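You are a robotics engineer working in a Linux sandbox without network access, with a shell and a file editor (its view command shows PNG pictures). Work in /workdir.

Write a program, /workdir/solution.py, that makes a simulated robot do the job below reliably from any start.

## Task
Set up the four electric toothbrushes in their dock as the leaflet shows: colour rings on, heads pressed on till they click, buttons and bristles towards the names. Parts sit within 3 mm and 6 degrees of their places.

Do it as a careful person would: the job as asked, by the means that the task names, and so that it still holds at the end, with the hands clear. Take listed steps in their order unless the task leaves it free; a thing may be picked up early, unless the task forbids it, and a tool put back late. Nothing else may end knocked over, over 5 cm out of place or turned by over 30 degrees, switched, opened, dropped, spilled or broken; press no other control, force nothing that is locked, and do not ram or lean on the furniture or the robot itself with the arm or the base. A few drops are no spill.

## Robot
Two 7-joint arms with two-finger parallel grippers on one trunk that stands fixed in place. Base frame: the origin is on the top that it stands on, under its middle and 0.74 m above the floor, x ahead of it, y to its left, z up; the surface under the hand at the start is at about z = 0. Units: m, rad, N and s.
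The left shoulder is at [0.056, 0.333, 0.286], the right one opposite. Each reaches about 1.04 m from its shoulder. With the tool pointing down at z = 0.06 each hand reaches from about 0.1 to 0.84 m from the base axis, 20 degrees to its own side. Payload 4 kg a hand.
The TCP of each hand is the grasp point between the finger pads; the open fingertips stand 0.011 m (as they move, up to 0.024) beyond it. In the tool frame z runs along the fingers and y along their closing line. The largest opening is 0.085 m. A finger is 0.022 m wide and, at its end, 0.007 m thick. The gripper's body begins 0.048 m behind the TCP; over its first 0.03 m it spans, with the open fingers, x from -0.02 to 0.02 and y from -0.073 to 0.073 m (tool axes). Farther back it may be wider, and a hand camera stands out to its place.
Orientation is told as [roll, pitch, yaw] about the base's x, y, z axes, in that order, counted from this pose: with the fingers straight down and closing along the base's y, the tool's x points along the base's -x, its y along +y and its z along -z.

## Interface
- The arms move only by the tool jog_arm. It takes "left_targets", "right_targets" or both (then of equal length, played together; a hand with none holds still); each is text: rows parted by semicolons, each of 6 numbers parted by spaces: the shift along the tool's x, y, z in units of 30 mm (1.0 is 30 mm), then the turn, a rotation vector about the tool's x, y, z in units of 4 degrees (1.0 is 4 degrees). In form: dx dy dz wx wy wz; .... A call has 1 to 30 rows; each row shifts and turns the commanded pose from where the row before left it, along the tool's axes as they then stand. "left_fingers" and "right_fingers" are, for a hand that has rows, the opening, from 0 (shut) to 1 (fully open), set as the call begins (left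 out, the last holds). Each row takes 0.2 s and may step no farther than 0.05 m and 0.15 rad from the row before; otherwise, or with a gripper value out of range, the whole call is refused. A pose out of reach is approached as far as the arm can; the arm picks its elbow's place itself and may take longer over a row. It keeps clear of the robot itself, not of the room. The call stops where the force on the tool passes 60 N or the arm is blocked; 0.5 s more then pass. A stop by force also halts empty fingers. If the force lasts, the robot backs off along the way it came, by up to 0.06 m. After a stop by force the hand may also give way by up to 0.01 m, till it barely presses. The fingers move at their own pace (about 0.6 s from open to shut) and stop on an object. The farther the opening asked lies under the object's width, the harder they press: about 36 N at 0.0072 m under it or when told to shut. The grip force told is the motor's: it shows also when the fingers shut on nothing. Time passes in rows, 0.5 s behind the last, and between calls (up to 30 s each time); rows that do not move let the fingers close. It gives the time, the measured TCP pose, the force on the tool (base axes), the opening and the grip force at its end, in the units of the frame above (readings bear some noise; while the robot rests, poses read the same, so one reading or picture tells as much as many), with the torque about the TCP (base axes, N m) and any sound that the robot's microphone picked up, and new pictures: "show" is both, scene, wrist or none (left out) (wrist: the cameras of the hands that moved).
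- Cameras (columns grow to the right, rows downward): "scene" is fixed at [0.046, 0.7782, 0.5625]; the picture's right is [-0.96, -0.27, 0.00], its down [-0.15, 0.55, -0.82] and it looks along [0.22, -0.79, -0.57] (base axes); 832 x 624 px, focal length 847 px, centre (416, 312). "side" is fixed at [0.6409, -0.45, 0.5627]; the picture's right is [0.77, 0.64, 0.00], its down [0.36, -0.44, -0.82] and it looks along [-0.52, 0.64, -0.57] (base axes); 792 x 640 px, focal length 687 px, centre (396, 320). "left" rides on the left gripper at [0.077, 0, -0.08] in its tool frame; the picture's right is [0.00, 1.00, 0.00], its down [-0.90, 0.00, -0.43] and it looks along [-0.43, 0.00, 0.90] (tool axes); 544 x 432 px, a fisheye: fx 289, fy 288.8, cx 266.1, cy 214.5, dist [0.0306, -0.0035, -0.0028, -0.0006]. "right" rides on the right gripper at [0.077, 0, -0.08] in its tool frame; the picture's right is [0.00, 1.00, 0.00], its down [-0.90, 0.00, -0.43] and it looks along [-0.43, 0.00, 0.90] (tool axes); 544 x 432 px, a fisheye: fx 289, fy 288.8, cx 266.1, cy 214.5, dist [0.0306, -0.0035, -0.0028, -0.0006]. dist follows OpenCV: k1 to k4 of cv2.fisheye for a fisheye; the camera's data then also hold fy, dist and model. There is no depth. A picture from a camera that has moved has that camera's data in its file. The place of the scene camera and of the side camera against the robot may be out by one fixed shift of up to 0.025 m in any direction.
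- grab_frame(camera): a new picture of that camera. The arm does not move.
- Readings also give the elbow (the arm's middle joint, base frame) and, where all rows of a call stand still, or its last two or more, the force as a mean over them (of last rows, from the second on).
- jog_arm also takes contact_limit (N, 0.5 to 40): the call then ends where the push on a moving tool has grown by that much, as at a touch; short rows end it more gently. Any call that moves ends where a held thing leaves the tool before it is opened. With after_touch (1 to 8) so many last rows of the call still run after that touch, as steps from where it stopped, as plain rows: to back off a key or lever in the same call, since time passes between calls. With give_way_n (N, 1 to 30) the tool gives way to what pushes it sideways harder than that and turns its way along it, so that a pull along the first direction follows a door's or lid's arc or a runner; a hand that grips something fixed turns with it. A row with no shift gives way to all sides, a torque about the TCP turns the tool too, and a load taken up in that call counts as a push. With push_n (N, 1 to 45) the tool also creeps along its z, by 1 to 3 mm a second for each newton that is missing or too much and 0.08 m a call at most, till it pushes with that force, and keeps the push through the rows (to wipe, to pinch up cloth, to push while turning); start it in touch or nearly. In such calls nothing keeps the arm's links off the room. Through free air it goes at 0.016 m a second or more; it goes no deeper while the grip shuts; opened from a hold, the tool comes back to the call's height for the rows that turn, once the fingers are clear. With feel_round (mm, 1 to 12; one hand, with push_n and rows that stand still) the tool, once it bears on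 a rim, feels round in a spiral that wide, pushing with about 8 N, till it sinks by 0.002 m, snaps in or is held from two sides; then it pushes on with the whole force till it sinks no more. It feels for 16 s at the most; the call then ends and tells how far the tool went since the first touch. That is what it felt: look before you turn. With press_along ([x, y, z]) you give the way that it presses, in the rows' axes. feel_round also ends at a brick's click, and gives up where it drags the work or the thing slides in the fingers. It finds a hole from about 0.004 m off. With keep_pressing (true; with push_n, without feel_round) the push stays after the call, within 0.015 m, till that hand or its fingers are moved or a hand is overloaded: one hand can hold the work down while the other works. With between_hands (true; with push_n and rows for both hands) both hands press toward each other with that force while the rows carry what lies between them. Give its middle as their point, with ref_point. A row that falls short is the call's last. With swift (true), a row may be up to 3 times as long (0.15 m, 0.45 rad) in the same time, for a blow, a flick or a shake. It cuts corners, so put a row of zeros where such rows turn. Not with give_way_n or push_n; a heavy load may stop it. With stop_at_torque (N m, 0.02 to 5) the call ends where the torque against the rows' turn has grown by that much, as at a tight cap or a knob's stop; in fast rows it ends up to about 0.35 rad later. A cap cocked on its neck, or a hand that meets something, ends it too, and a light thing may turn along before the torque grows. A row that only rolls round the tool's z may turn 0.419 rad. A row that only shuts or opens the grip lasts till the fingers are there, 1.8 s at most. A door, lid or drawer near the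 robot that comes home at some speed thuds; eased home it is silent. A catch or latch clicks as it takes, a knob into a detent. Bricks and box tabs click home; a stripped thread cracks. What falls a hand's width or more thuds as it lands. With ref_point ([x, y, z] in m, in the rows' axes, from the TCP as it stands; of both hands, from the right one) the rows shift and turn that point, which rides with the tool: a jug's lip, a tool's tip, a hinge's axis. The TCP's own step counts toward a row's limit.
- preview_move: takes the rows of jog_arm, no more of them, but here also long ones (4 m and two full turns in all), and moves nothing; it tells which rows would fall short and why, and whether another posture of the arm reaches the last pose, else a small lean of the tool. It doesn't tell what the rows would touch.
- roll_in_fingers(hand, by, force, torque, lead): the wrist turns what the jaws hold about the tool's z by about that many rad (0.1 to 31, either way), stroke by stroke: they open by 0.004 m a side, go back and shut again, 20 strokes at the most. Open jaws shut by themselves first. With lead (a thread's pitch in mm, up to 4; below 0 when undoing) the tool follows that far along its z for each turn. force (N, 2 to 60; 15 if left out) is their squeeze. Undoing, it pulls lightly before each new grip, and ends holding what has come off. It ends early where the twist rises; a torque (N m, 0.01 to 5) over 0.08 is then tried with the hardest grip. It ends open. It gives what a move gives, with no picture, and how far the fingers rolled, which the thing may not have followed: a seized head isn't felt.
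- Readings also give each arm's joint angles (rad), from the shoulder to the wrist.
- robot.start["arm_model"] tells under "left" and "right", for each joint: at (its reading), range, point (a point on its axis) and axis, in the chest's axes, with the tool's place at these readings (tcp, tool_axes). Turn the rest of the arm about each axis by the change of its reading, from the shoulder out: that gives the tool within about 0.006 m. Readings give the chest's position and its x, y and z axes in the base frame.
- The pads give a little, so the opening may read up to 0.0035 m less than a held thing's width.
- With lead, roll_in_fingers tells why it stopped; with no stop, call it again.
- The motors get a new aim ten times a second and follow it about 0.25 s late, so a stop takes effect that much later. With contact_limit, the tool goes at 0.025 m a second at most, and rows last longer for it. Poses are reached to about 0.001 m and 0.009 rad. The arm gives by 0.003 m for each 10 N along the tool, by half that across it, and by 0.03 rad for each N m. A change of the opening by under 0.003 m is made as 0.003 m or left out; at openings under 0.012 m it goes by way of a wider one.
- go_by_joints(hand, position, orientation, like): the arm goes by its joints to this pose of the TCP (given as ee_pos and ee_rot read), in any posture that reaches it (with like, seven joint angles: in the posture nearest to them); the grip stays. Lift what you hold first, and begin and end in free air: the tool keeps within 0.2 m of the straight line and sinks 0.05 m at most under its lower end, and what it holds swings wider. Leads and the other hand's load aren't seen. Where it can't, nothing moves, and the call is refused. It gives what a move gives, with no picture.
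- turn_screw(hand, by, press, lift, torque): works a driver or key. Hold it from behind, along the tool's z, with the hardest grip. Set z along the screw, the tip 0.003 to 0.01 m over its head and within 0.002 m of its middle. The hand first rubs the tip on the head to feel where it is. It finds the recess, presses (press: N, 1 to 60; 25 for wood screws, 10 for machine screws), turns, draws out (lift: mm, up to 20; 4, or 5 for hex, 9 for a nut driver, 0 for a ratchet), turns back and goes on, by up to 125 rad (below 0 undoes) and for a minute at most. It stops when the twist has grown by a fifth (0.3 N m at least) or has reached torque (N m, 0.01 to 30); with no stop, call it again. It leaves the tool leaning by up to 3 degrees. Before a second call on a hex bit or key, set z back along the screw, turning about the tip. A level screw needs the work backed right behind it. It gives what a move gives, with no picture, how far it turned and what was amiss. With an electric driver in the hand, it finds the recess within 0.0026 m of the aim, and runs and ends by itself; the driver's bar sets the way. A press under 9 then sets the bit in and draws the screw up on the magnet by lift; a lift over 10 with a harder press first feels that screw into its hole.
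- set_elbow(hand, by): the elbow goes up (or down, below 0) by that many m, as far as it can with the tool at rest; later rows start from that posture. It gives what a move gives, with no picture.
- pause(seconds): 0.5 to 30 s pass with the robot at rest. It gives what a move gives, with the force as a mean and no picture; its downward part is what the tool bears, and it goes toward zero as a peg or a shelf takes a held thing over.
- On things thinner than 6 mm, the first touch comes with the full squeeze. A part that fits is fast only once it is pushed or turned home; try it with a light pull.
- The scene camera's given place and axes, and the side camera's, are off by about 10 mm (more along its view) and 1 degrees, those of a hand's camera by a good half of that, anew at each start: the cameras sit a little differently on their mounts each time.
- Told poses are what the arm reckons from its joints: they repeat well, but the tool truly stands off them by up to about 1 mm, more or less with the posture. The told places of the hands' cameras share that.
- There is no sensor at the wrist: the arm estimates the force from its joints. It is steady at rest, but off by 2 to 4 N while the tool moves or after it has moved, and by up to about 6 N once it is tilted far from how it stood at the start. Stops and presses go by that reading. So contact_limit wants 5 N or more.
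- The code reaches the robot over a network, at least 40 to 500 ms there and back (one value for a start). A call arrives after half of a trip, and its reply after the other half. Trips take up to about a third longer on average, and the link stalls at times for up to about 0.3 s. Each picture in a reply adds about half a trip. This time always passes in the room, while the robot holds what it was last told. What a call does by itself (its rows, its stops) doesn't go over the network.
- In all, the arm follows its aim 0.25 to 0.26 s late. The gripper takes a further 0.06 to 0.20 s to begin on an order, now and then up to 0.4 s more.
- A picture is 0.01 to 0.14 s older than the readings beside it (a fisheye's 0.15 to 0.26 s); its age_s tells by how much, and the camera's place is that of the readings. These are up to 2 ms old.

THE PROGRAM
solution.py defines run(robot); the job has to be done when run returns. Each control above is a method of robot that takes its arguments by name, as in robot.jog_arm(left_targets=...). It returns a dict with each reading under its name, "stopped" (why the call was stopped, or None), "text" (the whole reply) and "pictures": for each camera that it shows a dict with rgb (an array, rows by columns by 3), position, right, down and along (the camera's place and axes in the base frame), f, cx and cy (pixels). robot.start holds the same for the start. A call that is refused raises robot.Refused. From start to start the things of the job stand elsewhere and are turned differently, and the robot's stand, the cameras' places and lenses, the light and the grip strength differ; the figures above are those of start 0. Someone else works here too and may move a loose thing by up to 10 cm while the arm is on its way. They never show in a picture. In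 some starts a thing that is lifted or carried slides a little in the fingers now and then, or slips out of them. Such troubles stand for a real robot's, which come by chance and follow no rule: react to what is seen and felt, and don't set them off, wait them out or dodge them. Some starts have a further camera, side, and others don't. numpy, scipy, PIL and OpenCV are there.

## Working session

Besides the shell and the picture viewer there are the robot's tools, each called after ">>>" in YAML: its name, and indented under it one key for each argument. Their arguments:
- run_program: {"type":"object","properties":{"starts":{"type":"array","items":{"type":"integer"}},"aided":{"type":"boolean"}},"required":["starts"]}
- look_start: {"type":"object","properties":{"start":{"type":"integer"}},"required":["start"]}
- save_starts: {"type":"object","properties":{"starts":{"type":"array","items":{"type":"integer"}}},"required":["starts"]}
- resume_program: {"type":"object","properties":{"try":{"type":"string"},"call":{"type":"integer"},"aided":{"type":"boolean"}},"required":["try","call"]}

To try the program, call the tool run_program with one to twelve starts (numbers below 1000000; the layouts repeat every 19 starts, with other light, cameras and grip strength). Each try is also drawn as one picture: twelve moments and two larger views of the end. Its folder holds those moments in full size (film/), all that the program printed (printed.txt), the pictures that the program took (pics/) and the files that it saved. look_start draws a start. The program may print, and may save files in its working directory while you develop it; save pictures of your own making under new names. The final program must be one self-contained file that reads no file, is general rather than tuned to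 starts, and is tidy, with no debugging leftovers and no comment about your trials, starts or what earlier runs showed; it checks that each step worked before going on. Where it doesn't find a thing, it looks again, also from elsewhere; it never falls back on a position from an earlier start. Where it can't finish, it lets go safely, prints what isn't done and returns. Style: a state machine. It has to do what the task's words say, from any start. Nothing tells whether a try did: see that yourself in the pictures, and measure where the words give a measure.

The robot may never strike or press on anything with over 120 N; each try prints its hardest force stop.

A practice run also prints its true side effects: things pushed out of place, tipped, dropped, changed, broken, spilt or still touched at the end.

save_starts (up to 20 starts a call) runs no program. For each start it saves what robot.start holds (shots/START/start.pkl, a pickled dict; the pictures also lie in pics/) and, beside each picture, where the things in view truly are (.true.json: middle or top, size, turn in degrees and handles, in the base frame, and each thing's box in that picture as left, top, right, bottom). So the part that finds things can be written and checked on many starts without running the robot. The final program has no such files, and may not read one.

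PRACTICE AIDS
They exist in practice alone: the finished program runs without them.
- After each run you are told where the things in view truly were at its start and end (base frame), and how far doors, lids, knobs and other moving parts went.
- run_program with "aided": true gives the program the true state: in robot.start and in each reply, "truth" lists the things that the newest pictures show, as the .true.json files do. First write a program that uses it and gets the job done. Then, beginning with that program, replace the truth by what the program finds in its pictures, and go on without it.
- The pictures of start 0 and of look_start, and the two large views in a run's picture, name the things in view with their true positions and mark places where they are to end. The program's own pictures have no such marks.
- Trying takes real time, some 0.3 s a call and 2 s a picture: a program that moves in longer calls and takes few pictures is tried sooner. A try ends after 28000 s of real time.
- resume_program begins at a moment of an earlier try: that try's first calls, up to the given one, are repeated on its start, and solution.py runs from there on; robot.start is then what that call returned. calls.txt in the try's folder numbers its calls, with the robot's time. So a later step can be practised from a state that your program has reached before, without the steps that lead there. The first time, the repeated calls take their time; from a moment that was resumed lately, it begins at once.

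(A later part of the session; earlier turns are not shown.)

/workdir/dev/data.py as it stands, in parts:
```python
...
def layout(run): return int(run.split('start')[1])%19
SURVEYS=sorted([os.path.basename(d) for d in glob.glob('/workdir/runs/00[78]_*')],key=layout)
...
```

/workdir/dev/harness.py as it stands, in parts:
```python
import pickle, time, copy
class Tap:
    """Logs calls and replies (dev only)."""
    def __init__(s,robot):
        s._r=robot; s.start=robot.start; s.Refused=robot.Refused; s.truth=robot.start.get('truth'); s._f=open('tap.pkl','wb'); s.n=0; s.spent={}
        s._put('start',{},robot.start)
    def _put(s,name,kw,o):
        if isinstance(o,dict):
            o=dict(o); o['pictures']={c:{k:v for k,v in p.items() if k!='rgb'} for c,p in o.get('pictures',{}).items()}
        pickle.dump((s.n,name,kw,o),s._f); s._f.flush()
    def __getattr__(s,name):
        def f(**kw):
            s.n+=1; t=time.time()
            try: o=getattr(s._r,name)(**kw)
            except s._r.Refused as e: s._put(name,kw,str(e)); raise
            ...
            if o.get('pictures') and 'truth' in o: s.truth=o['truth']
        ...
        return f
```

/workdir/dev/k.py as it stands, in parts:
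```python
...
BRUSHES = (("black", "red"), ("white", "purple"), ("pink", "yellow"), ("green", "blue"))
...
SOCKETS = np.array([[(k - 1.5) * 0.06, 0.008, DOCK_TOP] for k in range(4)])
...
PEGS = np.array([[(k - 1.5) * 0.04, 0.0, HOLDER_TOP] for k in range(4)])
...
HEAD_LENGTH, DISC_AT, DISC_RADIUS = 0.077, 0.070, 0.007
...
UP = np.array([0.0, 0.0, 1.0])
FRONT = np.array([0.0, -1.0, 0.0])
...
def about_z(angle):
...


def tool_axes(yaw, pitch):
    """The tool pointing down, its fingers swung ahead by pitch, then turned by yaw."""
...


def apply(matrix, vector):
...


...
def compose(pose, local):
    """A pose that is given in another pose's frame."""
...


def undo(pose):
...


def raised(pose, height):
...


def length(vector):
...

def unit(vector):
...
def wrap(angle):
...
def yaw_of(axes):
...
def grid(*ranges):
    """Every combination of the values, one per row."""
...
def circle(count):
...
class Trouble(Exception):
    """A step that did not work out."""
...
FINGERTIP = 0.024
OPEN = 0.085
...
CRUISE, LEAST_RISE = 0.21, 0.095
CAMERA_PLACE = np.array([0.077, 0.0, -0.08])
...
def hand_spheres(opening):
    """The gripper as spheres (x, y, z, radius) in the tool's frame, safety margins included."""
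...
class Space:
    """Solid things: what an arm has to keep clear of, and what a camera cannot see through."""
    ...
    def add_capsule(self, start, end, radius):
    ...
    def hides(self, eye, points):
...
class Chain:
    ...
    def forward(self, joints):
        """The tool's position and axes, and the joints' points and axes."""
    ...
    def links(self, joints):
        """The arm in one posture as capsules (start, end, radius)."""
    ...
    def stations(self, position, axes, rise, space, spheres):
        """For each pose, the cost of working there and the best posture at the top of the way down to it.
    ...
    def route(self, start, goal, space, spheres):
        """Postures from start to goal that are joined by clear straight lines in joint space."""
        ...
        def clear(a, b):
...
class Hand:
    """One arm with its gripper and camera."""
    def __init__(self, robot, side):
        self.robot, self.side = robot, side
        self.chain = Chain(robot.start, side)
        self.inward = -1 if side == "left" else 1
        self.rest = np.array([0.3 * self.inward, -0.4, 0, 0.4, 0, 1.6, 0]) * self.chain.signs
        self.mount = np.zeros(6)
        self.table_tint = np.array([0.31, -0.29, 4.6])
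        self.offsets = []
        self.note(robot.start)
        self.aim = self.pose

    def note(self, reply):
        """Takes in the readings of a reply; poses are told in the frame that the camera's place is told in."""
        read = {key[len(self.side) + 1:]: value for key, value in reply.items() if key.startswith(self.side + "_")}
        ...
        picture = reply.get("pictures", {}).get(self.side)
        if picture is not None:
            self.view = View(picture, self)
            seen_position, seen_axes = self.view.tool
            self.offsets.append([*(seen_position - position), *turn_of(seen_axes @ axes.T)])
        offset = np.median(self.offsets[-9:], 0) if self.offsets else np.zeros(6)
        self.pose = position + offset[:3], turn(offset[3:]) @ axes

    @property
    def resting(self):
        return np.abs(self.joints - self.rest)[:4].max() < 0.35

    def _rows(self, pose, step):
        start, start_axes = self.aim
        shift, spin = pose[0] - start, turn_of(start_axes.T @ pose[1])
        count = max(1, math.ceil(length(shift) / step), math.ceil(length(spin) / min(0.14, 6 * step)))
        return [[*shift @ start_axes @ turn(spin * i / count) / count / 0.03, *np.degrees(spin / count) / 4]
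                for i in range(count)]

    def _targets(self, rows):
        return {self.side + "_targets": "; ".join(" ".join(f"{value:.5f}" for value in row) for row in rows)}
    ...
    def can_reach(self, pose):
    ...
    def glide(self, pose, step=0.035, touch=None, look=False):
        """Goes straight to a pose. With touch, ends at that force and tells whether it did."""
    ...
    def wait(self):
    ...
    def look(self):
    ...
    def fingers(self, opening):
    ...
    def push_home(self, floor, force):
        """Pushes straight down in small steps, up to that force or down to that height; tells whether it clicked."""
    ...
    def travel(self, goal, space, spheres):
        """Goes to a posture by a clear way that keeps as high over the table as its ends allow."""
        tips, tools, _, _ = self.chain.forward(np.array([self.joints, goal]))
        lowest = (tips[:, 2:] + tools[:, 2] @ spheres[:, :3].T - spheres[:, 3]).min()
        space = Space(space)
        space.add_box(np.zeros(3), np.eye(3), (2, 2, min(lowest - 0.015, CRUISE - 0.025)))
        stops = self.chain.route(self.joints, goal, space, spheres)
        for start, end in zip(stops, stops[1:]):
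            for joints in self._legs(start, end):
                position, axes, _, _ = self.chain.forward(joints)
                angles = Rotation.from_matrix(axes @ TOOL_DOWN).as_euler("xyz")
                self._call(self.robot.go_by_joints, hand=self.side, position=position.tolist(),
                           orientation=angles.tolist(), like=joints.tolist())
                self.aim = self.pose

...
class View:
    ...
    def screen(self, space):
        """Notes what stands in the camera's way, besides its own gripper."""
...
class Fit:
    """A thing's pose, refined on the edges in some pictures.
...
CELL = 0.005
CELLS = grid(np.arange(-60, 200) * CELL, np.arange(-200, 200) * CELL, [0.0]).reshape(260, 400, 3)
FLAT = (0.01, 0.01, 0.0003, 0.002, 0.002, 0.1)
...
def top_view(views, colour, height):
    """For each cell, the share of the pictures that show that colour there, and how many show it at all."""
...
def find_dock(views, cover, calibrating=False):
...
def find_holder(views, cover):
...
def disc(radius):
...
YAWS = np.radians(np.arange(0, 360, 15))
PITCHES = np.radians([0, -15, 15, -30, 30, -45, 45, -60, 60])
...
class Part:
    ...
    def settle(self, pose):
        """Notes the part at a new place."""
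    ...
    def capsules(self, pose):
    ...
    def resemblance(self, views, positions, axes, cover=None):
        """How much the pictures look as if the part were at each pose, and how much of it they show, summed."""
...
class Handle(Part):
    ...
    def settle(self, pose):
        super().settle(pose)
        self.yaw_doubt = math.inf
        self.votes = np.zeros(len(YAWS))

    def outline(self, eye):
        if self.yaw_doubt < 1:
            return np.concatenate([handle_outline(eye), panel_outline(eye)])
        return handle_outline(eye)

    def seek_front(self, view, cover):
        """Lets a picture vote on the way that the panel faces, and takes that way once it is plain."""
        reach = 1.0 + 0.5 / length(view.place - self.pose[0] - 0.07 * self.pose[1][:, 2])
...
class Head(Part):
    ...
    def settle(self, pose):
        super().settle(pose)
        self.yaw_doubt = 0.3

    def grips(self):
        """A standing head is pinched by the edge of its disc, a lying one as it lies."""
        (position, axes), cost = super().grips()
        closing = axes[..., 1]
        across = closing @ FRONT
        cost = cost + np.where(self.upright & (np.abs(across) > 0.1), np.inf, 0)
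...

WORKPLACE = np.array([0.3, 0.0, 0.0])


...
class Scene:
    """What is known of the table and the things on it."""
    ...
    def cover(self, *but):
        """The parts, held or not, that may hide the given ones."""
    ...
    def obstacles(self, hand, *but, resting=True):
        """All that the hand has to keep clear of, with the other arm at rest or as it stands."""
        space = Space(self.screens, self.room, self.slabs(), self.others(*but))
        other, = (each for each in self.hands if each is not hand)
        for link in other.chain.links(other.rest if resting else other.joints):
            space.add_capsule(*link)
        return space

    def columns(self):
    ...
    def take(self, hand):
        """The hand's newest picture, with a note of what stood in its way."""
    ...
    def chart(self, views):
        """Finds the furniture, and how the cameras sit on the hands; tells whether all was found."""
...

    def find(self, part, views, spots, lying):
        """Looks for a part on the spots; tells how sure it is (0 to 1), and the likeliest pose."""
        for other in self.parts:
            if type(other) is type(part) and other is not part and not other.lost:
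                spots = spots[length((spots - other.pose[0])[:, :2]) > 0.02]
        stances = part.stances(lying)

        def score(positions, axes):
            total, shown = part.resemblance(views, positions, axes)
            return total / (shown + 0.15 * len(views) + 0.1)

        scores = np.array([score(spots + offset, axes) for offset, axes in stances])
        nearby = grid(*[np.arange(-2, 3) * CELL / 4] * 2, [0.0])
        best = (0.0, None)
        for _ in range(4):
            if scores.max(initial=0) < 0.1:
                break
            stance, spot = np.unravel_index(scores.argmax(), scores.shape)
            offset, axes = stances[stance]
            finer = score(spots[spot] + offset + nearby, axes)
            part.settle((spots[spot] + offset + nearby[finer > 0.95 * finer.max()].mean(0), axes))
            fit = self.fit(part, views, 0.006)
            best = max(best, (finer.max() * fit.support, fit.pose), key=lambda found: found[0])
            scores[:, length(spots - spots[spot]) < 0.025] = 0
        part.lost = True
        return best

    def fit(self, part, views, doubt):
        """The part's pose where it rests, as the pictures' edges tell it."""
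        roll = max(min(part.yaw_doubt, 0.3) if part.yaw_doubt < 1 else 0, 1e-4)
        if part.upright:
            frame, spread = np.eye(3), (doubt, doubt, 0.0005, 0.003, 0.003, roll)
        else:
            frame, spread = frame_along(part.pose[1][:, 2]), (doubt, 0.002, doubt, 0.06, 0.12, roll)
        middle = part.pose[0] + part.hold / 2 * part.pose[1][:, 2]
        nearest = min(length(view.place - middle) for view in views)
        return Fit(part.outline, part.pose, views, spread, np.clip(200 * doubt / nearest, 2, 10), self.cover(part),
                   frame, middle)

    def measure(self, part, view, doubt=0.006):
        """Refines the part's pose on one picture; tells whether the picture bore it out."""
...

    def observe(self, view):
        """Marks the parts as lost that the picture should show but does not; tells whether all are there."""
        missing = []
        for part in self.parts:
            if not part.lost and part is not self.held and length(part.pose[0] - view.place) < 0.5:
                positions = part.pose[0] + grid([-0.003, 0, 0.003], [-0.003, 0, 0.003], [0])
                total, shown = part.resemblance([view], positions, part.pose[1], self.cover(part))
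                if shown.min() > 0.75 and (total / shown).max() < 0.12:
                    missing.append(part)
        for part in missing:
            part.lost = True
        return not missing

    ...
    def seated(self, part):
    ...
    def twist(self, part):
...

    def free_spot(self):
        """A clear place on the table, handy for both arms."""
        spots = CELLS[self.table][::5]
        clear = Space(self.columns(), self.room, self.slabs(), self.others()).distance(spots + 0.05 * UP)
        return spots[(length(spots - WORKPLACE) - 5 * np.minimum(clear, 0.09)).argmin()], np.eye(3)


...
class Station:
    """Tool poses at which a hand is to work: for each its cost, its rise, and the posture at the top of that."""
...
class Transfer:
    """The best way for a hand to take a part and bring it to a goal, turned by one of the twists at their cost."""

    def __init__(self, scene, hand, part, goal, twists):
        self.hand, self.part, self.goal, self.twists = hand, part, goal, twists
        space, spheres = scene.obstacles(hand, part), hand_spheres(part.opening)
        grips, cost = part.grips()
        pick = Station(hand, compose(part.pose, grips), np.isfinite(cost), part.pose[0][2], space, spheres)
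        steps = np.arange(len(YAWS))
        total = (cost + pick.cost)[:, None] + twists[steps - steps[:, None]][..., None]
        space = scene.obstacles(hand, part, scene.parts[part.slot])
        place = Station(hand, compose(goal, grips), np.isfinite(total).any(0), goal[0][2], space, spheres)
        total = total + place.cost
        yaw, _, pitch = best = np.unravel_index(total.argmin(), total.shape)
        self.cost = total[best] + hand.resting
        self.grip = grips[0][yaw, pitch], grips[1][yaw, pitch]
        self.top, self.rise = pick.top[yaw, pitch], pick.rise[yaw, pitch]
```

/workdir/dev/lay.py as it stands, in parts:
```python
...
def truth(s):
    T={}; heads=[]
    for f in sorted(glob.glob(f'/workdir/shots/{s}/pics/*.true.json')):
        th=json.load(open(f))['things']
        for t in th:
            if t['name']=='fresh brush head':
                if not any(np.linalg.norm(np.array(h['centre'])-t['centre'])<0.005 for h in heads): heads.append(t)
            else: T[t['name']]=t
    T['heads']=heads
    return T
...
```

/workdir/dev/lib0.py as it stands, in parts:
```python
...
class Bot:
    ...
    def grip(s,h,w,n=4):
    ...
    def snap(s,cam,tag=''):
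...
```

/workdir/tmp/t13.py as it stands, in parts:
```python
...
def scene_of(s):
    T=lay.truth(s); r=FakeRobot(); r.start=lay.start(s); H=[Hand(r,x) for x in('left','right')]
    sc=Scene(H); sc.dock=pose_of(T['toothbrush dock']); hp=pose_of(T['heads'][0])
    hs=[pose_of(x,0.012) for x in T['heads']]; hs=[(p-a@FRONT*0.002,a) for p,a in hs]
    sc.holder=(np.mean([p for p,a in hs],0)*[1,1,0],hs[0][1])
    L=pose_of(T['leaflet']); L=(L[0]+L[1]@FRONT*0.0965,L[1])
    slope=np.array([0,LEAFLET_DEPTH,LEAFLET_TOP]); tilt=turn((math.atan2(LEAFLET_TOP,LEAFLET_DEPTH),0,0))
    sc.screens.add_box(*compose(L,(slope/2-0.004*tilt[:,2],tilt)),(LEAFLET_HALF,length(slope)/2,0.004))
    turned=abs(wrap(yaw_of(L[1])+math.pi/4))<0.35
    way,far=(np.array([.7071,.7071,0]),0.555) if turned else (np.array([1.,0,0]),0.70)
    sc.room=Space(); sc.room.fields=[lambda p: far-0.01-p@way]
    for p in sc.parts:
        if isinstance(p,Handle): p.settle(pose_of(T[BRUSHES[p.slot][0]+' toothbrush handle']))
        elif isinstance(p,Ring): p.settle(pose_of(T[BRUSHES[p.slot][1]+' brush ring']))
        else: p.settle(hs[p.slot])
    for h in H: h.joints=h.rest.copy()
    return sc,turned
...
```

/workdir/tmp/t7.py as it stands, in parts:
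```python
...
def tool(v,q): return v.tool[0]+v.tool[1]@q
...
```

```bash
cd /workdir && python3 - <<'E'
s=open('src/c_hand.py').read()
s=s.replace('''    @property
    def resting(self):
        return np.abs(self.joints - self.rest)[:4].max() < 0.35

''','')
s=s.replace('''        self.mount = np.zeros(6)''','''        self.resting = False
        self.mount = np.zeros(6)''')
s=s.replace('''        stops = self.chain.route(self.joints, goal, space, spheres)
''','''        stops = self.chain.route(self.joints, goal, space, spheres)
        self.resting = False
''')
s=s.replace('''                self.aim = self.pose

    def _legs''','''                self.aim = self.pose
        self.resting = goal is self.rest

    def _legs''')
open('src/c_hand.py','w').write(s)

s=open('src/h_scene.py').read()
s=s.replace("other.chain.links(other.rest if resting else other.joints)","other.chain.links(other.rest if resting and not other.resting else other.joints)")
a=s.index('    def find(self, part'); b=s.index('    def fit(self, part')
s=s[:a]+'''    def locate(self, part, views, spots):
        """Looks for a lost part: in the seats made for it, standing on the spots, and last of all lying."""
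        if isinstance(part, Handle):
            seats = compose(self.dock, (SOCKETS, np.eye(3)))[0]
        else:
            seats = np.array([self.goal(part)[0]] if self.seated(self.parts[part.slot]) else []).reshape(-1, 3)
        if isinstance(part, Head):
            seats = np.concatenate([compose(self.holder, (PEGS, np.eye(3)))[0], seats])
        last, found = part.pose, []
        for places, lying in ((seats, False), (spots, False), (spots, True)):
            found += self._candidates(part, views, places, lying)
            sureness, pose = max(found, key=lambda candidate: candidate[0], default=(0, None))
            if sureness > 0.25:
                break
        if sureness > 0.12:
            part.settle(pose)
        else:
            part.pose, part.lost = last, True

    def _candidates(self, part, views, spots, lying):
        """The likeliest poses of the part on the spots, each with how sure it is (0 to 1)."""
        for other in self.parts:
            if type(other) is type(part) and other is not part and not other.lost:
                spots = spots[length((spots - other.pose[0])[:, :2]) > 0.02]
        stances = [(self.holder[1] @ offset, self.holder[1] @ axes) for offset, axes in part.stances(lying)]

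        def score(positions, axes):
            total, shown = part.resemblance(views, positions, axes)
            return total / (shown + 0.15 * len(views) + 0.1)

        scores = np.array([score(spots + offset, axes) for offset, axes in stances])
        nearby = grid(*[np.arange(-2, 3) * CELL / 4] * 2, [0.0])
        found = []
        while len(found) < 3 and scores.max(initial=0) > 0.08:
            stance, spot = np.unravel_index(scores.argmax(), scores.shape)
            offset, axes = stances[stance]
            finer = score(spots[spot] + offset + nearby, axes)
            part.settle((spots[spot] + offset + nearby[finer > 0.95 * finer.max()].mean(0), axes))
            fit = self.fit(part, views, 0.006)
            found.append((finer.max() * fit.support, fit.pose))
            scores[:, length(spots - spots[spot]) < 0.025] = 0
        return found

'''+s[b:]
s=s.replace('''    def observe(self, view):''','''    def measure_dock(self, view):
        """Refines the dock's pose on one picture, or finds it anew; tells whether the picture bore it out."""
        fit = Fit(dock_outline, self.dock, [view], (0.004, 0.004, 0.0003, 0.001, 0.001, 0.02), 5, self.cover())
        dock = fit.pose if fit.support > 0.4 and fit.count > 30 else find_dock([view], self.cover())
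        self.dock = dock or self.dock
        return dock is not None

    def observe(self, view):''')
s=s.replace('''    def free_spot(self):''','''    def done(self, part):
        if not self.seated(part):
            return False
        if isinstance(part, Handle):
            return part.yaw_doubt < PLAIN_YAW and self.twist(part) < math.radians(3)
        return isinstance(part, Ring) or part.home

    def free_spot(self):''')
s=s.replace('WORKPLACE = np.array([0.3, 0.0, 0.0])','WORKPLACE = np.array([0.3, 0.0, 0.0])\nPLAIN_YAW = 0.035')
s=s.replace('''    def __init__(self, scene, hand, part, goal, twists):
        self.hand, self.part, self.goal, self.twists = hand, part, goal, twists
''','''    def __init__(self, scene, hand, part, aside):
        self.hand, self.part, self.aside = hand, part, aside
        self.goal = goal = scene.free_spot() if aside else scene.goal(part)
        self.twists = twists = part.twists * 0.0 if False else (np.zeros(len(YAWS)) if aside or part.yaw_doubt > 1 else part.twists)
''').replace("part.twists * 0.0 if False else (np.zeros(len(YAWS)) if aside or part.yaw_doubt > 1 else part.twists)","np.zeros(len(YAWS)) if aside or part.yaw_doubt > 1 else part.twists")
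s=s.replace('"""The best way for a hand to take a part and bring it to a goal, turned by one of the twists at their cost."""','"""The best way for a hand to take a part and bring it to its place, or to set it aside on the table."""')
s+='''

class Vantage:
    """The best posture for a hand's camera to see a point from; merit rates the eye's places from 0 to 1."""

    def __init__(self, scene, hand, target, merit, cover):
        self.hand = hand
        yaw, away, height, pitch = grid(YAWS, (0.11, 0.17), (0.33, 0.38, 0.46), (-0.3, 0, 0.3)).T
        axes = tool_axes(yaw, pitch)
        eyes = target * (1, 1, 0) - away[:, None] * about_z(yaw)[..., 0] + height[:, None] * UP
        cost, postures = hand.chain.stations(eyes - axes @ CAMERA_PLACE, axes, 0.0, scene.obstacles(hand),
                                             hand_spheres(OPEN))
        cost += 8 * height - 7 * merit(eyes) + 8 * Space(cover, scene.columns()).hides(target, eyes)
        cost += 0.1 * np.abs(postures - hand.joints).sum(1) + hand.resting
        self.cost, self.posture = cost.min(), postures[cost.argmin()]


class Tamping:
    """The best way for a hand to push on the top of a head with its shut fingers."""

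    def __init__(self, scene, hand, head):
        self.hand, self.part = hand, head
        yaw, pitch = grid(YAWS, PITCHES[:5] / 1.5).T
        axes = tool_axes(yaw, pitch)
        grips = HEAD_LENGTH * UP - FINGERTIP * axes[..., 2], axes
        station = Station(hand, compose(scene.goal(head), grips), np.full(len(yaw), True), CRUISE,
                          scene.obstacles(hand, head), hand_spheres(0))
        cost = station.cost + 8 * np.abs(pitch) + hand.resting
        best = cost.argmin()
        self.cost, self.top, self.grip = cost[best], station.top[best], (grips[0][best], axes[best])
'''
open('src/h_scene.py','w').write(s)
E
cat > src/i_job.py <<'E'


# ---------------------------------------------------------------- the job

State = Enum("State", "SURVEY CHOOSE SEARCH INSPECT GRASP CARRY INSERT PRESS RELEASE TAMP VERIFY RECOVER FINISH END")

MOST_TROUBLES, MOST_TRIES, MOST_LOOKS = 40, 10, 8
TOUCH, HARDEST_PUSH = 7, 48


def cheapest(plans):
    return min(plans, key=lambda plan: plan.cost)


class Job:
    """The state machine. Each state is the method of that name, which returns the next state.

    SURVEY -> CHOOSE -> GRASP -> CARRY -> INSERT (-> PRESS) -> RELEASE -> CHOOSE ... -> VERIFY -> FINISH.
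    CHOOSE also sends for SEARCH (a part is missing), INSPECT (a handle's front is not known) and TAMP (a head has
    not clicked). Trouble in any state leads to RECOVER.
    """

    def __init__(self, robot):
        self.hands = [Hand(robot, side) for side in ("left", "right")]
        self.scene = Scene(self.hands)
        self.hand = self.hands[0]
        self.part = self.plan = None
        self.grip = None
        self.twist = 0.0
        self.views = []
        self.surveys = self.troubles = 0

    def run(self):
        state = State.SURVEY
        while state is not State.END:
            try:
                state = self.step(state)
            except Trouble as trouble:
                print(f"Trouble in {state.name}: {trouble}")
                self.troubles += 1
                state = State.RECOVER if self.troubles < MOST_TROUBLES else State.FINISH

    def step(self, state):
        return getattr(self, state.name.lower())()

    # ---- moves and looks that the states share

    def go(self, hand, posture):
        """Takes a hand to a posture, with the other arm out of the way."""
        for other in self.hands:
            if other is not hand and not other.resting:
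                self.move(other, other.rest)
        self.move(hand, posture)

    def move(self, hand, posture):
        self.hand = hand
        spheres = hand_spheres(hand.opening)
        if self.scene.held:
            spheres = np.concatenate([spheres, self.part.spheres(self.grip)])
        hand.travel(posture, self.scene.obstacles(hand, resting=False), spheres)

    def see(self, pose=None):
        """A new picture from the working hand, after it has gone to the pose."""
        if pose is None:
            self.hand.look()
        else:
            self.hand.glide(pose, look=True)
        view = self.scene.take(self.hand)
        if self.scene.held:
            self.check_held(view)
        return view

    def see_from_best(self, target, merit, *but):
        """A picture of the target from a place of merit that has not been tried since the last progress."""
        tried = np.array([view.place for view in self.views] + [-UP])

        def fresh_merit(eyes):
            return merit(eyes) - 0.7 * np.exp(-length(eyes[:, None] - tried).min(1) / 0.06)

        vantage = cheapest(Vantage(self.scene, hand, target, fresh_merit, self.scene.cover(*but)) for hand in self.hands)
        if math.isinf(vantage.cost):
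            raise Trouble("no place to look from")
        self.go(vantage.hand, vantage.posture)
        if self.hand.opening < 0.07:
            self.hand.fingers(OPEN)
        self.views.append(self.see())
        return self.views[-1]

    def holding(self):
        return -0.004 < self.hand.opening - self.part.width < 0.006

    def check_held(self, view):
        """Makes sure that the part is still in the fingers, and measures how it sits there."""
        if not self.holding():
            raise Trouble(f"the {self.part.name} has left the fingers")
        part, pose = self.part, compose(view.tool, self.grip)
        along = pose[1][:, 2]
        ahead = unit(np.cross(view.tool[1][:, 1], along))
        frame = np.stack([ahead, np.cross(along, ahead), along], -1)
        roll = max(part.yaw_doubt if part.yaw_doubt < 1 else 0, 1e-4)
        firm, slid = (Fit(part.outline, pose, [view], spread, reach, None, frame, pose[0] + part.hold * along)
                      for spread, reach in (((0.001, 0.001, 0.0005, 0.004, 0.006, roll), 3),
                                            ((0.004, 0.001, 0.006, 0.004, 0.1, roll), 12)))
        self.fit = fit = slid if slid.count > 1.15 * firm.count + 3 else firm
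        part.pose = fit.pose if fit.support > 0.3 else pose
        self.grip = compose(undo(view.tool), part.pose)

    # ---- states: finding things

    def survey(self):
        """Looks round with both hands from high up, and finds all things in those pictures."""
        if self.surveys == 4:
            return State.FINISH
        shift = (0, 0.15, -0.1, 0.08)[self.surveys]
        self.surveys += 1
        views = []
        for hand in self.hands:
            if hand.pose[0][2] < 0.305:
                hand.glide(raised(hand.pose, 0.31 - hand.pose[0][2]))
        for hand in sorted(self.hands, key=lambda hand: hand.inward * hand.pose[0][1]):
            side = math.copysign(2.0, hand.joints[6] * hand.chain.signs[6])
            for swing, lean, spins in ((0.3, -0.3, (side, 0, -side)), (1.0, -0.15, (-side, 0, side))):
                for spin in spins:
                    swing_, lean_ = (swing + abs(shift)) * hand.inward, lean + shift
                    posture = hand.chain.signs * (swing_, lean_, 0, 1.62, 0, 1.32 - lean_, spin)
                    if np.abs(posture - hand.joints)[:6].max() < 0.3:
                        views.append(self.see(hand.chain.forward(posture)[:2]))
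                    else:
                        self.go(hand, posture)
                        views.append(self.see())
        if not self.scene.chart(views):
            print("The dock, the holder or the leaflet was not found; looking again.")
            return State.SURVEY
        spots = self.scene.spots(views)
        for part in self.scene.parts:
            if part.lost:
                self.scene.locate(part, views, spots)
        for handle in self.scene.parts[:4]:
            for view in views:
                if not handle.lost and handle.yaw_doubt > 1:
                    self.scene.measure(handle, view)
        return State.CHOOSE

    def search(self):
        """Looks for a missing part from ever new places, nearest first to where it was last seen."""
        scene, part = self.scene, self.part
        last, leeway = (WORKPLACE, 0.5) if part.pose is None else (part.pose[0] * (1, 1, 0), 0.15)
        for looks in range(MOST_LOOKS):
            count = top_view(self.views, "table", 0.0)[1]
            promise = scene.table * np.exp(-length(CELLS - last) / leeway) / (1 + count * bool(looks)) ** 2
            view = self.see_from_best(CELLS.reshape(-1, 3)[promise.argmax()] + 0.04 * UP, lambda eyes: 0)
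            scene.observe(view)
            scene.follow_slabs(self.views)
            spots = scene.spots(self.views)
            for missing in scene.parts:
                if missing.lost:
                    scene.locate(missing, self.views, spots)
            if not part.lost:
                part.tries += 1
                return State.CHOOSE
        self.views.clear()
        return State.SURVEY

    def inspect(self):
        """Looks at a handle from where its front is likeliest to be, and measures all handles in that picture."""
        scene, handle = self.scene, self.part
        odds = (YAWS == 0) if handle.yaw_doubt < 1 else np.exp(handle.votes / 10)
        fronts = apply(handle.pose[1] @ about_z(YAWS), FRONT)
        target = handle.pose[0] + 0.07 * UP

        def merit(eyes):
            facing = np.maximum(unit((eyes - target) * (1, 1, 0)) @ fronts.T - 0.2, 0) @ odds
            return facing / facing.max()

        handle.looks += 1
        view = self.see_from_best(target, merit, handle)
        scene.observe(view)
        if scene.seated(handle):
            scene.measure_dock(view)
        for each in scene.parts[:4]:
            if not each.lost:
                scene.measure(each, view, 0.008)
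        return State.CHOOSE

    # ---- states: doing the work

    def choose(self):
        """Decides on the next step: all handles first, then all rings, then all heads."""
        scene = self.scene
        stages = [[part for part in scene.parts[i:i + 4] if not scene.done(part)] for i in (0, 4, 8)]
        todo = next((stage for stage in stages if stage), None)
        if todo is None:
            return State.VERIFY
        for self.part in scene.parts:
            if self.part.lost:
                return State.SEARCH if self.part.tries < MOST_TRIES else State.FINISH
        todo = [part for part in todo if not scene.seated(part)] or todo
        todo = [part for part in todo if part.tries < MOST_TRIES]
        for self.part in todo:
            if isinstance(self.part, Head) and scene.seated(self.part):
                return State.TAMP
            if isinstance(self.part, Handle) and self.part.upright and self.part.yaw_doubt > PLAIN_YAW:
                if self.part.looks < 4:
                    return State.INSPECT
        plans = []
        for part, aside in [(part, False) for part in todo] + [(part, True) for part in todo]:
            if plans and cheapest(plans).cost < (math.inf if aside else 6.5):
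                break
            plans += [Transfer(scene, hand, part, aside) for hand in self.hands]
        if not plans or math.isinf(cheapest(plans).cost):
            return State.FINISH
        self.plan = cheapest(plans)
        self.part = self.plan.part
        return State.GRASP

    def grasp(self):
        """Comes down on the part, looking on the way, takes it and lifts it."""
        scene, plan, part, hand = self.scene, self.plan, self.part, self.plan.hand
        part.tries += 1
        planned = part.pose
        self.go(hand, plan.top)
        hand.fingers(part.opening)

        def sighted(view, doubt):
            if not scene.observe(view):
                raise Trouble("something is not where it was")
            measured = scene.measure(part, view, doubt)
            if length(part.pose[0] - planned[0]) > 0.015:
                raise Trouble(f"the {part.name} is not where it was")
            return measured

        sighted(self.see(), 0.01)
        pose = compose(part.pose, plan.grip)
        if not hand.can_reach(pose):
            raise Trouble(f"the {part.name} is out of reach")
        lead = max(end[2] + radius for _, end, radius in part.capsules(part.pose)) + 0.042 - pose[0][2]
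        if not sighted(self.see(raised(pose, lead)), 0.004):
            part.lost = True
            raise Trouble(f"the {part.name} is not plain to see")
        pose = compose(part.pose, plan.grip)
        hand.glide(raised(pose, lead))
        if hand.glide(pose, step=0.005, touch=TOUCH + 2):
            raise Trouble(f"the hand met something on its way down to the {part.name}")
        sighted(self.see(), 0.002)
        hand.glide(compose(part.pose, plan.grip), step=0.005)
        hand.fingers(0)
        if not self.holding():
            raise Trouble(f"the fingers missed the {part.name}")
        self.grip = compose(undo(hand.pose), part.pose)
        scene.held = part
        part.gripped()
        hand.glide(raised(hand.aim, 0.025), step=0.008)
        self.see(raised(hand.aim, plan.rise - 0.025))
        return State.CARRY

    def carry(self):
        """Takes the held part to above its goal."""
        scene, plan, part, hand = self.scene, self.plan, self.part, self.hand
        poses = compose(compose(plan.goal, (np.zeros((len(YAWS), 3)), about_z(YAWS))), undo(self.grip))
        station = Station(hand, poses, np.isfinite(plan.twists), plan.goal[0][2],
                          scene.obstacles(hand, scene.parts[part.slot]), hand_spheres(part.opening))
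        cost = station.cost + plan.twists + 0.1 * np.abs(station.top - hand.joints).sum(1)
        if math.isinf(cost.min()):
            raise Trouble(f"the {part.name} cannot be put down as it is held")
        self.twist = YAWS[cost.argmin()]
        self.go(hand, station.top[cost.argmin()])
        return State.INSERT

    def seat_pose(self, view):
        """The tool's pose with the held part at its goal, as the picture tells it."""
        scene, plan, part = self.scene, self.plan, self.part
        scene.observe(view)
        if not plan.aside:
            handle = scene.parts[part.slot]
            seen = scene.measure_dock(view)
            if part is not handle:
                seen = scene.seated(handle) and scene.measure(handle, view, 0.003)
            if not seen or length(scene.goal(part)[0] - plan.goal[0]) > 0.015:
                raise Trouble(f"the place for the {part.name} is not where it was")
            plan.goal = scene.goal(part)
        return compose((plan.goal[0], plan.goal[1] @ about_z(self.twist)), undo(self.grip))

    def insert(self):
        """Lowers the held part till it touches; if that is too high up, it is lifted and aimed anew."""
        part, hand = self.part, self.hand
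        pose = self.seat_pose(self.see())
        if not hand.can_reach(pose):
            raise Trouble(f"the place for the {part.name} is out of reach")
        above = part.entry + 0.012
        for offset in np.concatenate([np.zeros((2, 3)), 0.002 * circle(4)]):
            pose = self.seat_pose(self.see(raised(pose, above)))
            shifted = pose[0] + pose[1] @ offset * (1, 1, 0), pose[1]
            hand.glide(raised(shifted, above - 0.004), step=0.005)
            touched = hand.glide(raised(shifted, -0.006), step=0.0025, touch=TOUCH)
            self.gap = gap = hand.pose[0][2] - pose[0][2]
            if touched and gap < part.snug and self.holding():
                return State.PRESS if isinstance(part, Head) and not self.plan.aside else State.RELEASE
            hand.glide(raised(hand.aim, above - gap), step=0.01)
        raise Trouble(f"the {part.name} does not go in")

    def press(self):
        """Pushes the head down its shaft until it clicks, or slides in the fingers."""
        hand = self.hand
        foot = compose(hand.pose, self.grip)[0][2]
        self.part.home = hand.push_home(hand.pose[0][2] - foot + self.plan.goal[0][2] - 0.003, HARDEST_PUSH)
        return State.RELEASE

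    def release(self):
        """Lets go, draws back, and checks that the part stands where it was put."""
        scene, plan, part, hand = self.scene, self.plan, self.part, self.hand
        yaw = yaw_of(compose(hand.pose, self.grip)[1])
        hand.fingers(part.opening)
        scene.held = None
        part.released((plan.goal[0], about_z(yaw)))
        self.views.clear()
        hand.glide(raised(hand.aim, 0.02), step=0.01)
        view = self.see(raised(hand.aim, LEAST_RISE - 0.02))
        scene.observe(view)
        return State.CHOOSE

    def tamp(self):
        """Presses a head home that has not clicked, with the shut fingers on its top."""
        scene, head = self.scene, self.part
        head.tries += 1
        plan = cheapest(Tamping(scene, hand, head) for hand in self.hands)
        if math.isinf(plan.cost):
            raise Trouble(f"the {head.name} is out of reach")
        hand = plan.hand
        self.go(hand, plan.top)
        view = self.see()
        if not scene.observe(view):
            raise Trouble("something is not where it was")
        scene.measure(scene.parts[head.slot], view, 0.003)
        pose = compose(scene.goal(head), plan.grip)
        hand.fingers(0)
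        hand.glide(raised(pose, 0.03))
        if not hand.glide(raised(pose, -0.005), step=0.0025, touch=TOUCH):
            head.lost = True
            raise Trouble(f"the {head.name} was not felt")
        head.home = hand.push_home(pose[0][2] - 0.005, HARDEST_PUSH) or hand.pose[0][2] - pose[0][2] < 0.002
        hand.glide(raised(pose, 0.06))
        return State.CHOOSE

    def verify(self):
        """Looks at the finished dock from its front."""
        scene = self.scene
        target, front = scene.dock[0] + 0.14 * UP, scene.dock[1] @ FRONT
        view = self.see_from_best(target, lambda eyes: unit((eyes - target) * (1, 1, 0)) @ front, *scene.parts)
        scene.observe(view)
        return State.FINISH if not any(part.lost for part in scene.parts) else State.CHOOSE

    # ---- states: when things go wrong, and the end

    def recover(self):
        """Takes stock of the fingers, rises clear, and sets aside a part that is still held."""
        scene, part, hand = self.scene, self.part, self.hand
        hand.wait()
        self.views.clear()
        if scene.held and not self.holding():
            part.pose, part.lost, scene.held = compose(hand.pose, self.grip), True, None
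        if not scene.held and part and hand.opening < part.opening - 0.004:
            hand.fingers(part.opening)
        lowest = compose(hand.pose, self.grip)[0][2] if scene.held else hand.pose[0][2] - FINGERTIP
        if lowest < CRUISE:
            hand.glide(raised(hand.pose, min(CRUISE - lowest, LEAST_RISE + 0.03)), step=0.015)
        if not scene.held:
            return State.CHOOSE if scene.dock else State.SURVEY
        self.plan.set_aside(scene)
        return State.CARRY

    def finish(self):
        """Sets down what is still held, puts the arms to rest, and tells what is not done."""
        scene, hand = self.scene, self.hand
        try:
            if scene.held:
                hand.glide(raised(hand.pose, -compose(hand.pose, self.grip)[0][2]), step=0.005, touch=TOUCH)
                hand.fingers(self.part.opening)
                scene.held, self.part.lost = None, True
                hand.glide(raised(hand.aim, LEAST_RISE))
            self.go(hand, hand.rest)
        except Trouble as trouble:
            print(f"The arms are not at rest: {trouble}")
        undone = [part.name for part in scene.parts if not scene.done(part)]
        print("Not done: " + ", ".join(undone) if undone else "All four toothbrushes are set up.")
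        return State.END


def run(robot):
    Job(robot).run()
E
python3 - <<'E'
s=open('/workdir/src/h_scene.py').read()
s=s.replace('''        self.hand, self.part, self.aside = hand, part, aside
        self.goal = goal = scene.free_spot() if aside else scene.goal(part)
        self.twists = twists = np.zeros(len(YAWS)) if aside or part.yaw_doubt > 1 else part.twists
''','''        self.hand, self.part, self.aside = hand, part, False
        self.goal, self.twists = scene.goal(part), part.twists if part.yaw_doubt < 1 else np.zeros(len(YAWS))
        if aside:
            self.set_aside(scene)
        goal, twists = self.goal, self.twists
''')
s=s.replace('''        self.top, self.rise = pick.top[yaw, pitch], pick.rise[yaw, pitch]
''','''        self.top, self.rise = pick.top[yaw, pitch], pick.rise[yaw, pitch]

    def set_aside(self, scene):
        self.aside, self.goal, self.twists = True, scene.free_spot(), np.zeros(len(YAWS))
''')
s=s.replace('''    def observe(self, view):''','''    def follow_slabs(self, views):
        """Finds the dock and the holder anew if the pictures show that they are not where they were."""
        if self._gone(dock_outline, self.dock, views):
            self.dock = find_dock(views, self.cover()) or self.dock
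        if self._gone(holder_outline, self.holder, views):
            self.holder = find_holder(views, self.cover()) or self.holder

    def _gone(self, outline, pose, views):
        fit = Fit(outline, pose, views, FLAT, 3, self.cover())
        return fit.support < 0.35 and sum(len(edges.found) for edges in fit.edges) > 30

    def observe(self, view):''')
open('/workdir/src/h_scene.py','w').write(s)
s=open('/workdir/src/g_parts.py').read()
s=s.replace('''    @property
    def upright(self):''','''    def gripped(self):
        """Notes that the fingers have shut on the part."""

    def released(self, pose):
        self.pose = pose

    @property
    def upright(self):''')
s=s.replace('''        self.votes = np.zeros(len(YAWS))

''','''        self.votes = np.zeros(len(YAWS))
        self.looks = 0

    def released(self, pose):
        """Its front is to be checked again where it now stands."""
        self.pose, self.looks = pose, 0
        self.yaw_doubt += 0.08

''')
s=s.replace('''        self.yaw_doubt = 0.3

''','''        self.yaw_doubt = 0.3

    def gripped(self):
        """The pads square the disc."""
        self.yaw_doubt = 0.01

''')
open('/workdir/src/g_parts.py','w').write(s)
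E
cat > dev/drive.py <<'E'
"""Dev wrapper: logs each state and compares with the truth when aided."""
import time,pickle,os,traceback
import numpy as np, math
import k
from k import *
from harness import Tap
def tname(part):
    return {Handle:BRUSHES[part.slot][0]+' toothbrush handle',Ring:BRUSHES[part.slot][1]+' brush ring',Head:'fresh brush head'}[type(part)]
def tpose(part,truth):
    c=[t for t in truth or [] if t['name']==tname(part)]
    if not c or part.pose is None: return None
    mid=part.pose[0]+part.pose[1][:,2]*{Handle:0.085,Ring:0.004,Head:0.0385}[type(part)]+(part.pose[1]@FRONT*0.002 if type(part) is Head else 0)
    t=min(c,key=lambda t:length(np.array(t['centre'])-mid)); return t,mid
def perr(part,truth):
    r=tpose(part,truth)
    if r is None: return '?'
    t,mid=r; d=(mid-t['centre'])*1000; a=np.degrees(wrap(yaw_of(part.pose[1])-np.radians(t['yaw'])))
    return f"({d[0]:.0f},{d[1]:.0f},{d[2]:.0f}"+('' if type(part) is Ring else f",{a:.0f}°")+(f",tilt{t['tilt']}" if t['tilt']>1 else '')+')'
def short(p): return '-' if p is None else type(p).__name__[:2]+str(p.slot)
class Dev(Job):
    def __init__(s,robot):
        s.tap=robot; super().__init__(robot); s.f=open('log.txt','w'); s.t0=time.time(); s.snap=open('snap.pkl','wb'); s.line=[]
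    def log(s,*a): print(*a,file=s.f,flush=True)
    def see(s,pose=None):
        st=dict(dock=s.scene.dock,holder=s.scene.holder,parts=[dict(p.__dict__,probes=None) for p in s.scene.parts],held=s.scene.held and s.scene.parts.index(s.scene.held),grip=s.grip,mount={h.side:h.mount for h in s.hands},state=s.state.name,part=s.part and s.scene.parts.index(s.part))
        try: v=super().see(pose)
        finally: pickle.dump((s.tap.n,st),s.snap); s.snap.flush()
        if s.scene.held: s.log(f'   #{s.tap.n} held {perr(s.part,s.tap.truth)} sup {s.fit.support:.2f} n{s.fit.count} grip {(s.grip[0]*1000).round(1)}')
        return v
    def step(s,state):
        s.state=state; t=time.time(); c=time.process_time(); n=s.tap.n
        try: nx=super().step(state)
        except Trouble as e:
            s.log(f'#{n}-{s.tap.n} {state.name} {short(s.part)} TROUBLE {e}'); print(f'#{s.tap.n}',end=' '); raise
        x=''; T=s.tap.truth
        if state is State.CHOOSE and nx is State.GRASP: x=f'{s.plan.hand.side} cost {s.plan.cost:.1f} pitch {np.degrees(math.acos(min(1,-s.plan.grip[1][2,2]))):.0f} rise {s.plan.rise:.2f} aside {s.plan.aside}'
        if state in (State.SURVEY,State.SEARCH,State.VERIFY): x=' '.join(short(p)+('LOST' if p.lost else perr(p,T)) for p in s.scene.parts)
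        if state is State.INSPECT: x=' '.join(f'{short(p)}{perr(p,T)}d{np.degrees(p.yaw_doubt):.1f}' for p in s.scene.parts[:4] if not p.lost)
        if state is State.INSERT: x=f'gap {s.gap*1000:.1f} F {s.hand.force}'
        if state in (State.PRESS,State.TAMP): x=f'home {s.part.home}'
        if state is State.RELEASE: x=perr(s.part,T)
        s.log(f'#{n}-{s.tap.n} {state.name} {short(s.part)} {x} [{time.time()-t:.0f}s cpu{time.process_time()-c:.1f}]')
        return nx
def drive(robot):
    np.set_printoptions(precision=1,suppress=True,linewidth=200)
    robot=Tap(robot); j=Dev(robot)
    om=j.scene.measure
    def m(part,view,doubt=0.006):
        r=om(part,view,doubt)
        if j.state is not State.SURVEY: j.log(f'   #{robot.n} measure {short(part)} {r} {perr(part,robot.truth)} d{np.degrees(part.yaw_doubt):.1f}')
        return r
    j.scene.measure=m
    try: j.run()
    except Exception: j.log(traceback.format_exc()); print(traceback.format_exc()[-600:])
    print(f'{time.time()-j.t0:.0f}s cpu {time.process_time():.0f} calls {robot.n}')
E
cat > solution.py <<'E'
import sys
sys.path.insert(0,'/workdir/dev')
from drive import drive
def run(robot): drive(robot)
E
cat src/*.py > dev/k.py && cd tmp && cat > t15.py <<'E'
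from old import *
import time,k,drive
for run in SURVEYS[int(sys.argv[1])::2]:
    H,V=views(run); T=shot_truth(layout(run)); t=time.time()
    sc=Scene(list(H.values()))
    for v in V:
        v.arms=Space()
        for l in v.robot: v.arms.add_capsule(*l)
        v.screen(Space(v.arms,sc.screens))
    ok=sc.chart(V); spots=sc.spots(V); t1=time.time()-t
    truth=[x for n,x in T.items() if n!='heads']+T['heads']; o=f'{layout(run)} {ok} n{len(spots)} '
    oc=sc._candidates; rec=[]
    def c(*a):
        r=oc(*a); rec.extend(x[0] for x in r); return r
    sc._candidates=c
    for p in sc.parts:
        rec.clear(); sc.locate(p,V,spots); rec.sort(reverse=True); rec+=[0,0]
        if isinstance(p,Handle) and not p.lost:
            for v in V:
                if p.yaw_doubt>1: sc.measure(p,v)
        o+=drive.short(p)+('LOST' if p.lost else drive.perr(p,truth))+f'{rec[0]:.2f}/{rec[1]:.2f}'.replace('0.','.')+(f'd{np.degrees(p.yaw_doubt):.0f} ' if isinstance(p,Handle) and not p.lost else ' ')
    print(o,f'{t1:.0f} {time.time()-t:.0f}s',flush=True)
E
export OPENBLAS_NUM_THREADS=1; (python3 t15.py 0 > o1.txt 2>&1 &); python3 t15.py 1 > o2.txt 2>&1; sleep 15; cat o1.txt o2.txt
```

```text
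0 True n5135 Ha0(-1,-1,-0,-174°).28/.11d3 Ha1(-0,-1,0,149°).54/.11d3 Ha2(-0,-0,0,1°).52/.10d5 Ha3(-1,-1,0,-3°).60/.13d2 Ri0(2,-1,0).41/.28 Ri1(1,-1,-0).50/.00 Ri2(1,-1,0).49/.21 Ri3(-0,0,-0).48/.05 He0(-1,0,1,0°).47/.46 He1(-0,-0,1,-1°).46/.39 He2(-0,0,1,-0°).38/.36 He3(-0,-1,1,-2°).36/.00  9 15s
2 True n4831 Ha0(2,1,0,-1°).24/.13d2 Ha1(0,-0,1,88°).54/.13d3 Ha2(1,1,0,1°).52/.10d2 Ha3(1,1,0,97°).54/.13d3 Ri0(-0,2,0).47/.24 Ri1(2,1,-0).51/.00 Ri2(3,2,-0).41/.05 Ri3(2,2,-0).41/.06 He0(3,-1,1,1°).36/.24 He1(3,-2,1,39°).26/.24 He2(3,-1,0,-2°).25/.24 He3(5,-4,0,-45°).24/.23  8 60s
4 True n6007 Ha0(-2,7,0,8°).31/.14d4 Ha1(1,2,1,37°).61/.14d3 Ha2(-2,5,1,-162°).62/.15d7 Ha3(-1,-0,1,24°).64/.21d4 Ri0(-1,1,-1).51/.17 Ri1(0,1,-0).53/.03 Ri2(3,1,-0).42/.08 Ri3(1,-0,-0).50/.12 He0(1,0,1,5°).48/.33 He1(1,-1,1,2°).33/.27 He2(1,-0,1,8°).27/.23 He3(2,-1,0,7°).25/.24  7 60s
6 True n7715 Ha0(-0,1,-0,-146°).27/.06d4 Ha1(-1,1,1,-164°).56/.10d3 Ha2(-1,-1,0,-2°).63/.10d2 Ha3(-3,0,0,58°).64/.07d3 Ri0(-3,3,-0).28/.04 Ri1(-0,2,-0).47/.00 Ri2(-1,2,-0).51/.09 Ri3(0,1,-0).52/.05 He0(1,-0,1,2°).47/.35 He1(2,-0,1,5°).35/.33 He2(1,-1,1,3°).33/.32 He3(1,-1,1,1°).33/.00  8 16s
8 True n5226 Ha0(-2,0,-0,24°).40/.04d3 Ha1(-0,-1,0,175°).60/.11d3 Ha2(-1,-0,0,74°).70/.15d3 Ha3(-2,-0,0,107°).68/.09d3 Ri0(-2,1,-0).51/.16 Ri1(-2,1,-0).48/.00 Ri2(1,-3,0).59/.10 Ri3(-1,1,-0).37/.03 He0(-1,-0,1,9°).40/.34 He1(-1,0,1,6°).34/.29 He2(-0,0,1,6°).29/.27 He3(0,-0,1,6°).29/.00  8 15s
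10 True n6068 Ha0(0,3,-0,-1°).34/.13d2 Ha1(1,1,0,75°).56/.23d2 Ha2(-1,2,0,32°).55/.15d5 Ha3(-0,1,1,121°).43/.10d2 Ri0(3,-0,-0).47/.24 Ri1(2,0,-0).51/.00 Ri2(-0,3,0).49/.13 Ri3(2,1,-0).44/.06 He0(2,1,1,1°).48/.46 He1(2,1,1,-5°).46/.39 He2(1,1,1,0°).39/.37 He3(2,1,1,1°).37/.00  9 16s
12 True n5105 Ha0(-0,1,-0,55°).25/.07d4 Ha1(1,-1,0,169°).58/.09d3 Ha2(1,-0,0,-1°).62/.11d2 Ha3(0,-0,-0,52°).55/.07d3 Ri0(0,3,-0).52/.08 Ri1(0,-1,-0).44/.00 Ri2(1,-0,0).51/.10 Ri3(0,-1,-0).39/.06 He0(1,-0,1,4°).35/.34 He1(2,-0,1,3°).34/.34 He2(2,-1,1,7°).34/.31 He3(1,-1,1,2°).31/.00  7 19s
14 True n7396 Ha0(0,-2,-1,3°).19/.07d2 Ha1(-0,-2,0,18°).61/.13d2 Ha2(-0,-1,-0,51°).37/.07d2 Ha3(1,-2,-0,170°).64/.12d3 Ri0(-0,1,-0).47/.06 Ri1(-1,1,-0).38/.00 Ri2(0,-2,-0).56/.13 Ri3(1,-1,0).44/.07 He0(0,-1,1,-4°).52/.35 He1(-0,-1,1,-3°).36/.34 He2(2,-4,0,-0°).35/.24 He3(-0,-1,1,-3°).27/.24  7 22s
1 True n5464 Ha0(1,2,0,-161°).30/.10d4 Ha1(0,6,1,2°).60/.11d7 Ha2(0,1,0,-0°).61/.14d4 Ha3(2,-1,-0,-16°).45/.14d6 Ri0(-2,4,-0).48/.23 Ri1(2,0,-0).50/.00 Ri2(-2,-0,0).54/.15 Ri3(1,1,-0).47/.04 He0(-0,1,1,-1°).54/.45 He1(-1,1,1,-2°).45/.45 He2(-1,2,1,-0°).46/.42 He3(-1,2,1,5°).43/.00  9 15s
3 True n6120 Ha0(-3,0,0,21°).31/.12d5 Ha1(-1,2,1,84°).54/.11d3 Ha2(-1,-0,1,-2°).50/.10d3 Ha3(-1,1,0,96°).56/.19d4 Ri0(-3,0,-0).44/.19 Ri1(-0,-2,0).50/.09 Ri2(-0,-2,0).49/.09 Ri3(-1,0,0).36/.10 He0(1,-1,1,-2°).27/.23 He1(-0,-2,1,2°).23/.23 He2(-1,-2,1,1°).23/.21 He3(1,-1,1,0°).21/.21  8 153s
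5 True n7284 Ha0(-2,1,-0,5°).28/.15d5 Ha1(-2,1,0,16°).56/.16d3 Ha2(0,0,0,79°).50/.18d3 Ha3(0,0,0,120°).50/.30d3 Ri0(2,-1,-0).55/.17 Ri1(1,-1,-0).50/.04 Ri2(2,-1,-0).46/.08 Ri3(2,-0,-0).29/.00 He0(-0,1,1,-3°).47/.42 He1(0,1,1,-1°).42/.32 He2(0,-0,1,-2°).32/.29 He3(-0,-0,1,9°).29/.00  8 16s
7 True n8625 Ha0(-1,-1,0,36°).20/.09d5 Ha1(-1,-1,1,70°).61/.15d3 Ha2(-0,-1,1,-135°).38/.11d4 Ha3(-1,0,1,83°).58/.19d3 Ri0(-0,-1,-0).48/.27 Ri1(-2,-1,-0).46/.00 Ri2(-1,-1,0).51/.10 Ri3(-1,-1,-0).43/.05 He0(-1,-1,1,1°).46/.44 He1(-1,-2,0,1°).44/.42 He2(-1,-1,1,-8°).43/.37 He3(-1,-2,1,3°).37/.00  7 24s
9 True n5712 Ha0(-0,0,0,-137°).23/.07d4 Ha1(1,2,1,-177°).50/.13d3 Ha2(1,-0,1,20°).53/.08d7 Ha3(1,1,1,164°).51/.09d3 Ri0(2,2,-0).46/.15 Ri1(-2,-0,-0).49/.00 Ri2(1,-3,0).53/.10 Ri3(-1,1,-0).34/.06 He0(0,-1,1,1°).37/.32 He1(1,-1,1,4°).32/.32 He2(1,-1,1,4°).32/.26 He3(1,-1,1,6°).27/.00  6 17s
11 True n7005 Ha0(-2,1,0,-145°).38/.08d4 Ha1(-1,3,1,162°).55/.13d3 Ha2(-2,-1,1,26°).61/.09d3 Ha3(-2,5,0,43°).45/.14d4 Ri0(1,1,-0).44/.23 Ri1(1,-1,-0).50/.04 Ri2(-0,-3,0).52/.09 Ri3(-2,0,-0).46/.00 He0(-0,-1,1,-0°).52/.50 He1(-0,-1,1,2°).52/.42 He2(-1,-1,1,-2°).44/.33 He3(0,-2,1,4°).35/.00  8 15s
13 True n5400 Ha0(-2,2,0,-131°).36/.08d7 Ha1(-0,1,1,-122°).66/.08d4 Ha2(-1,3,0,80°).57/.09d4 Ha3(-1,-0,0,40°).55/.08d4 Ri0(0,2,-0).52/.14 Ri1(0,-0,-0).55/.03 Ri2(-1,-1,-0).47/.07 Ri3(-1,-0,-0).42/.13 He0(166,158,-27,13°).26/.20 He1(166,158,-26,11°).24/.20 He2(166,157,-24,20°).23/.20 He3(167,157,-27,-25°).24/.20  7 183s
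```

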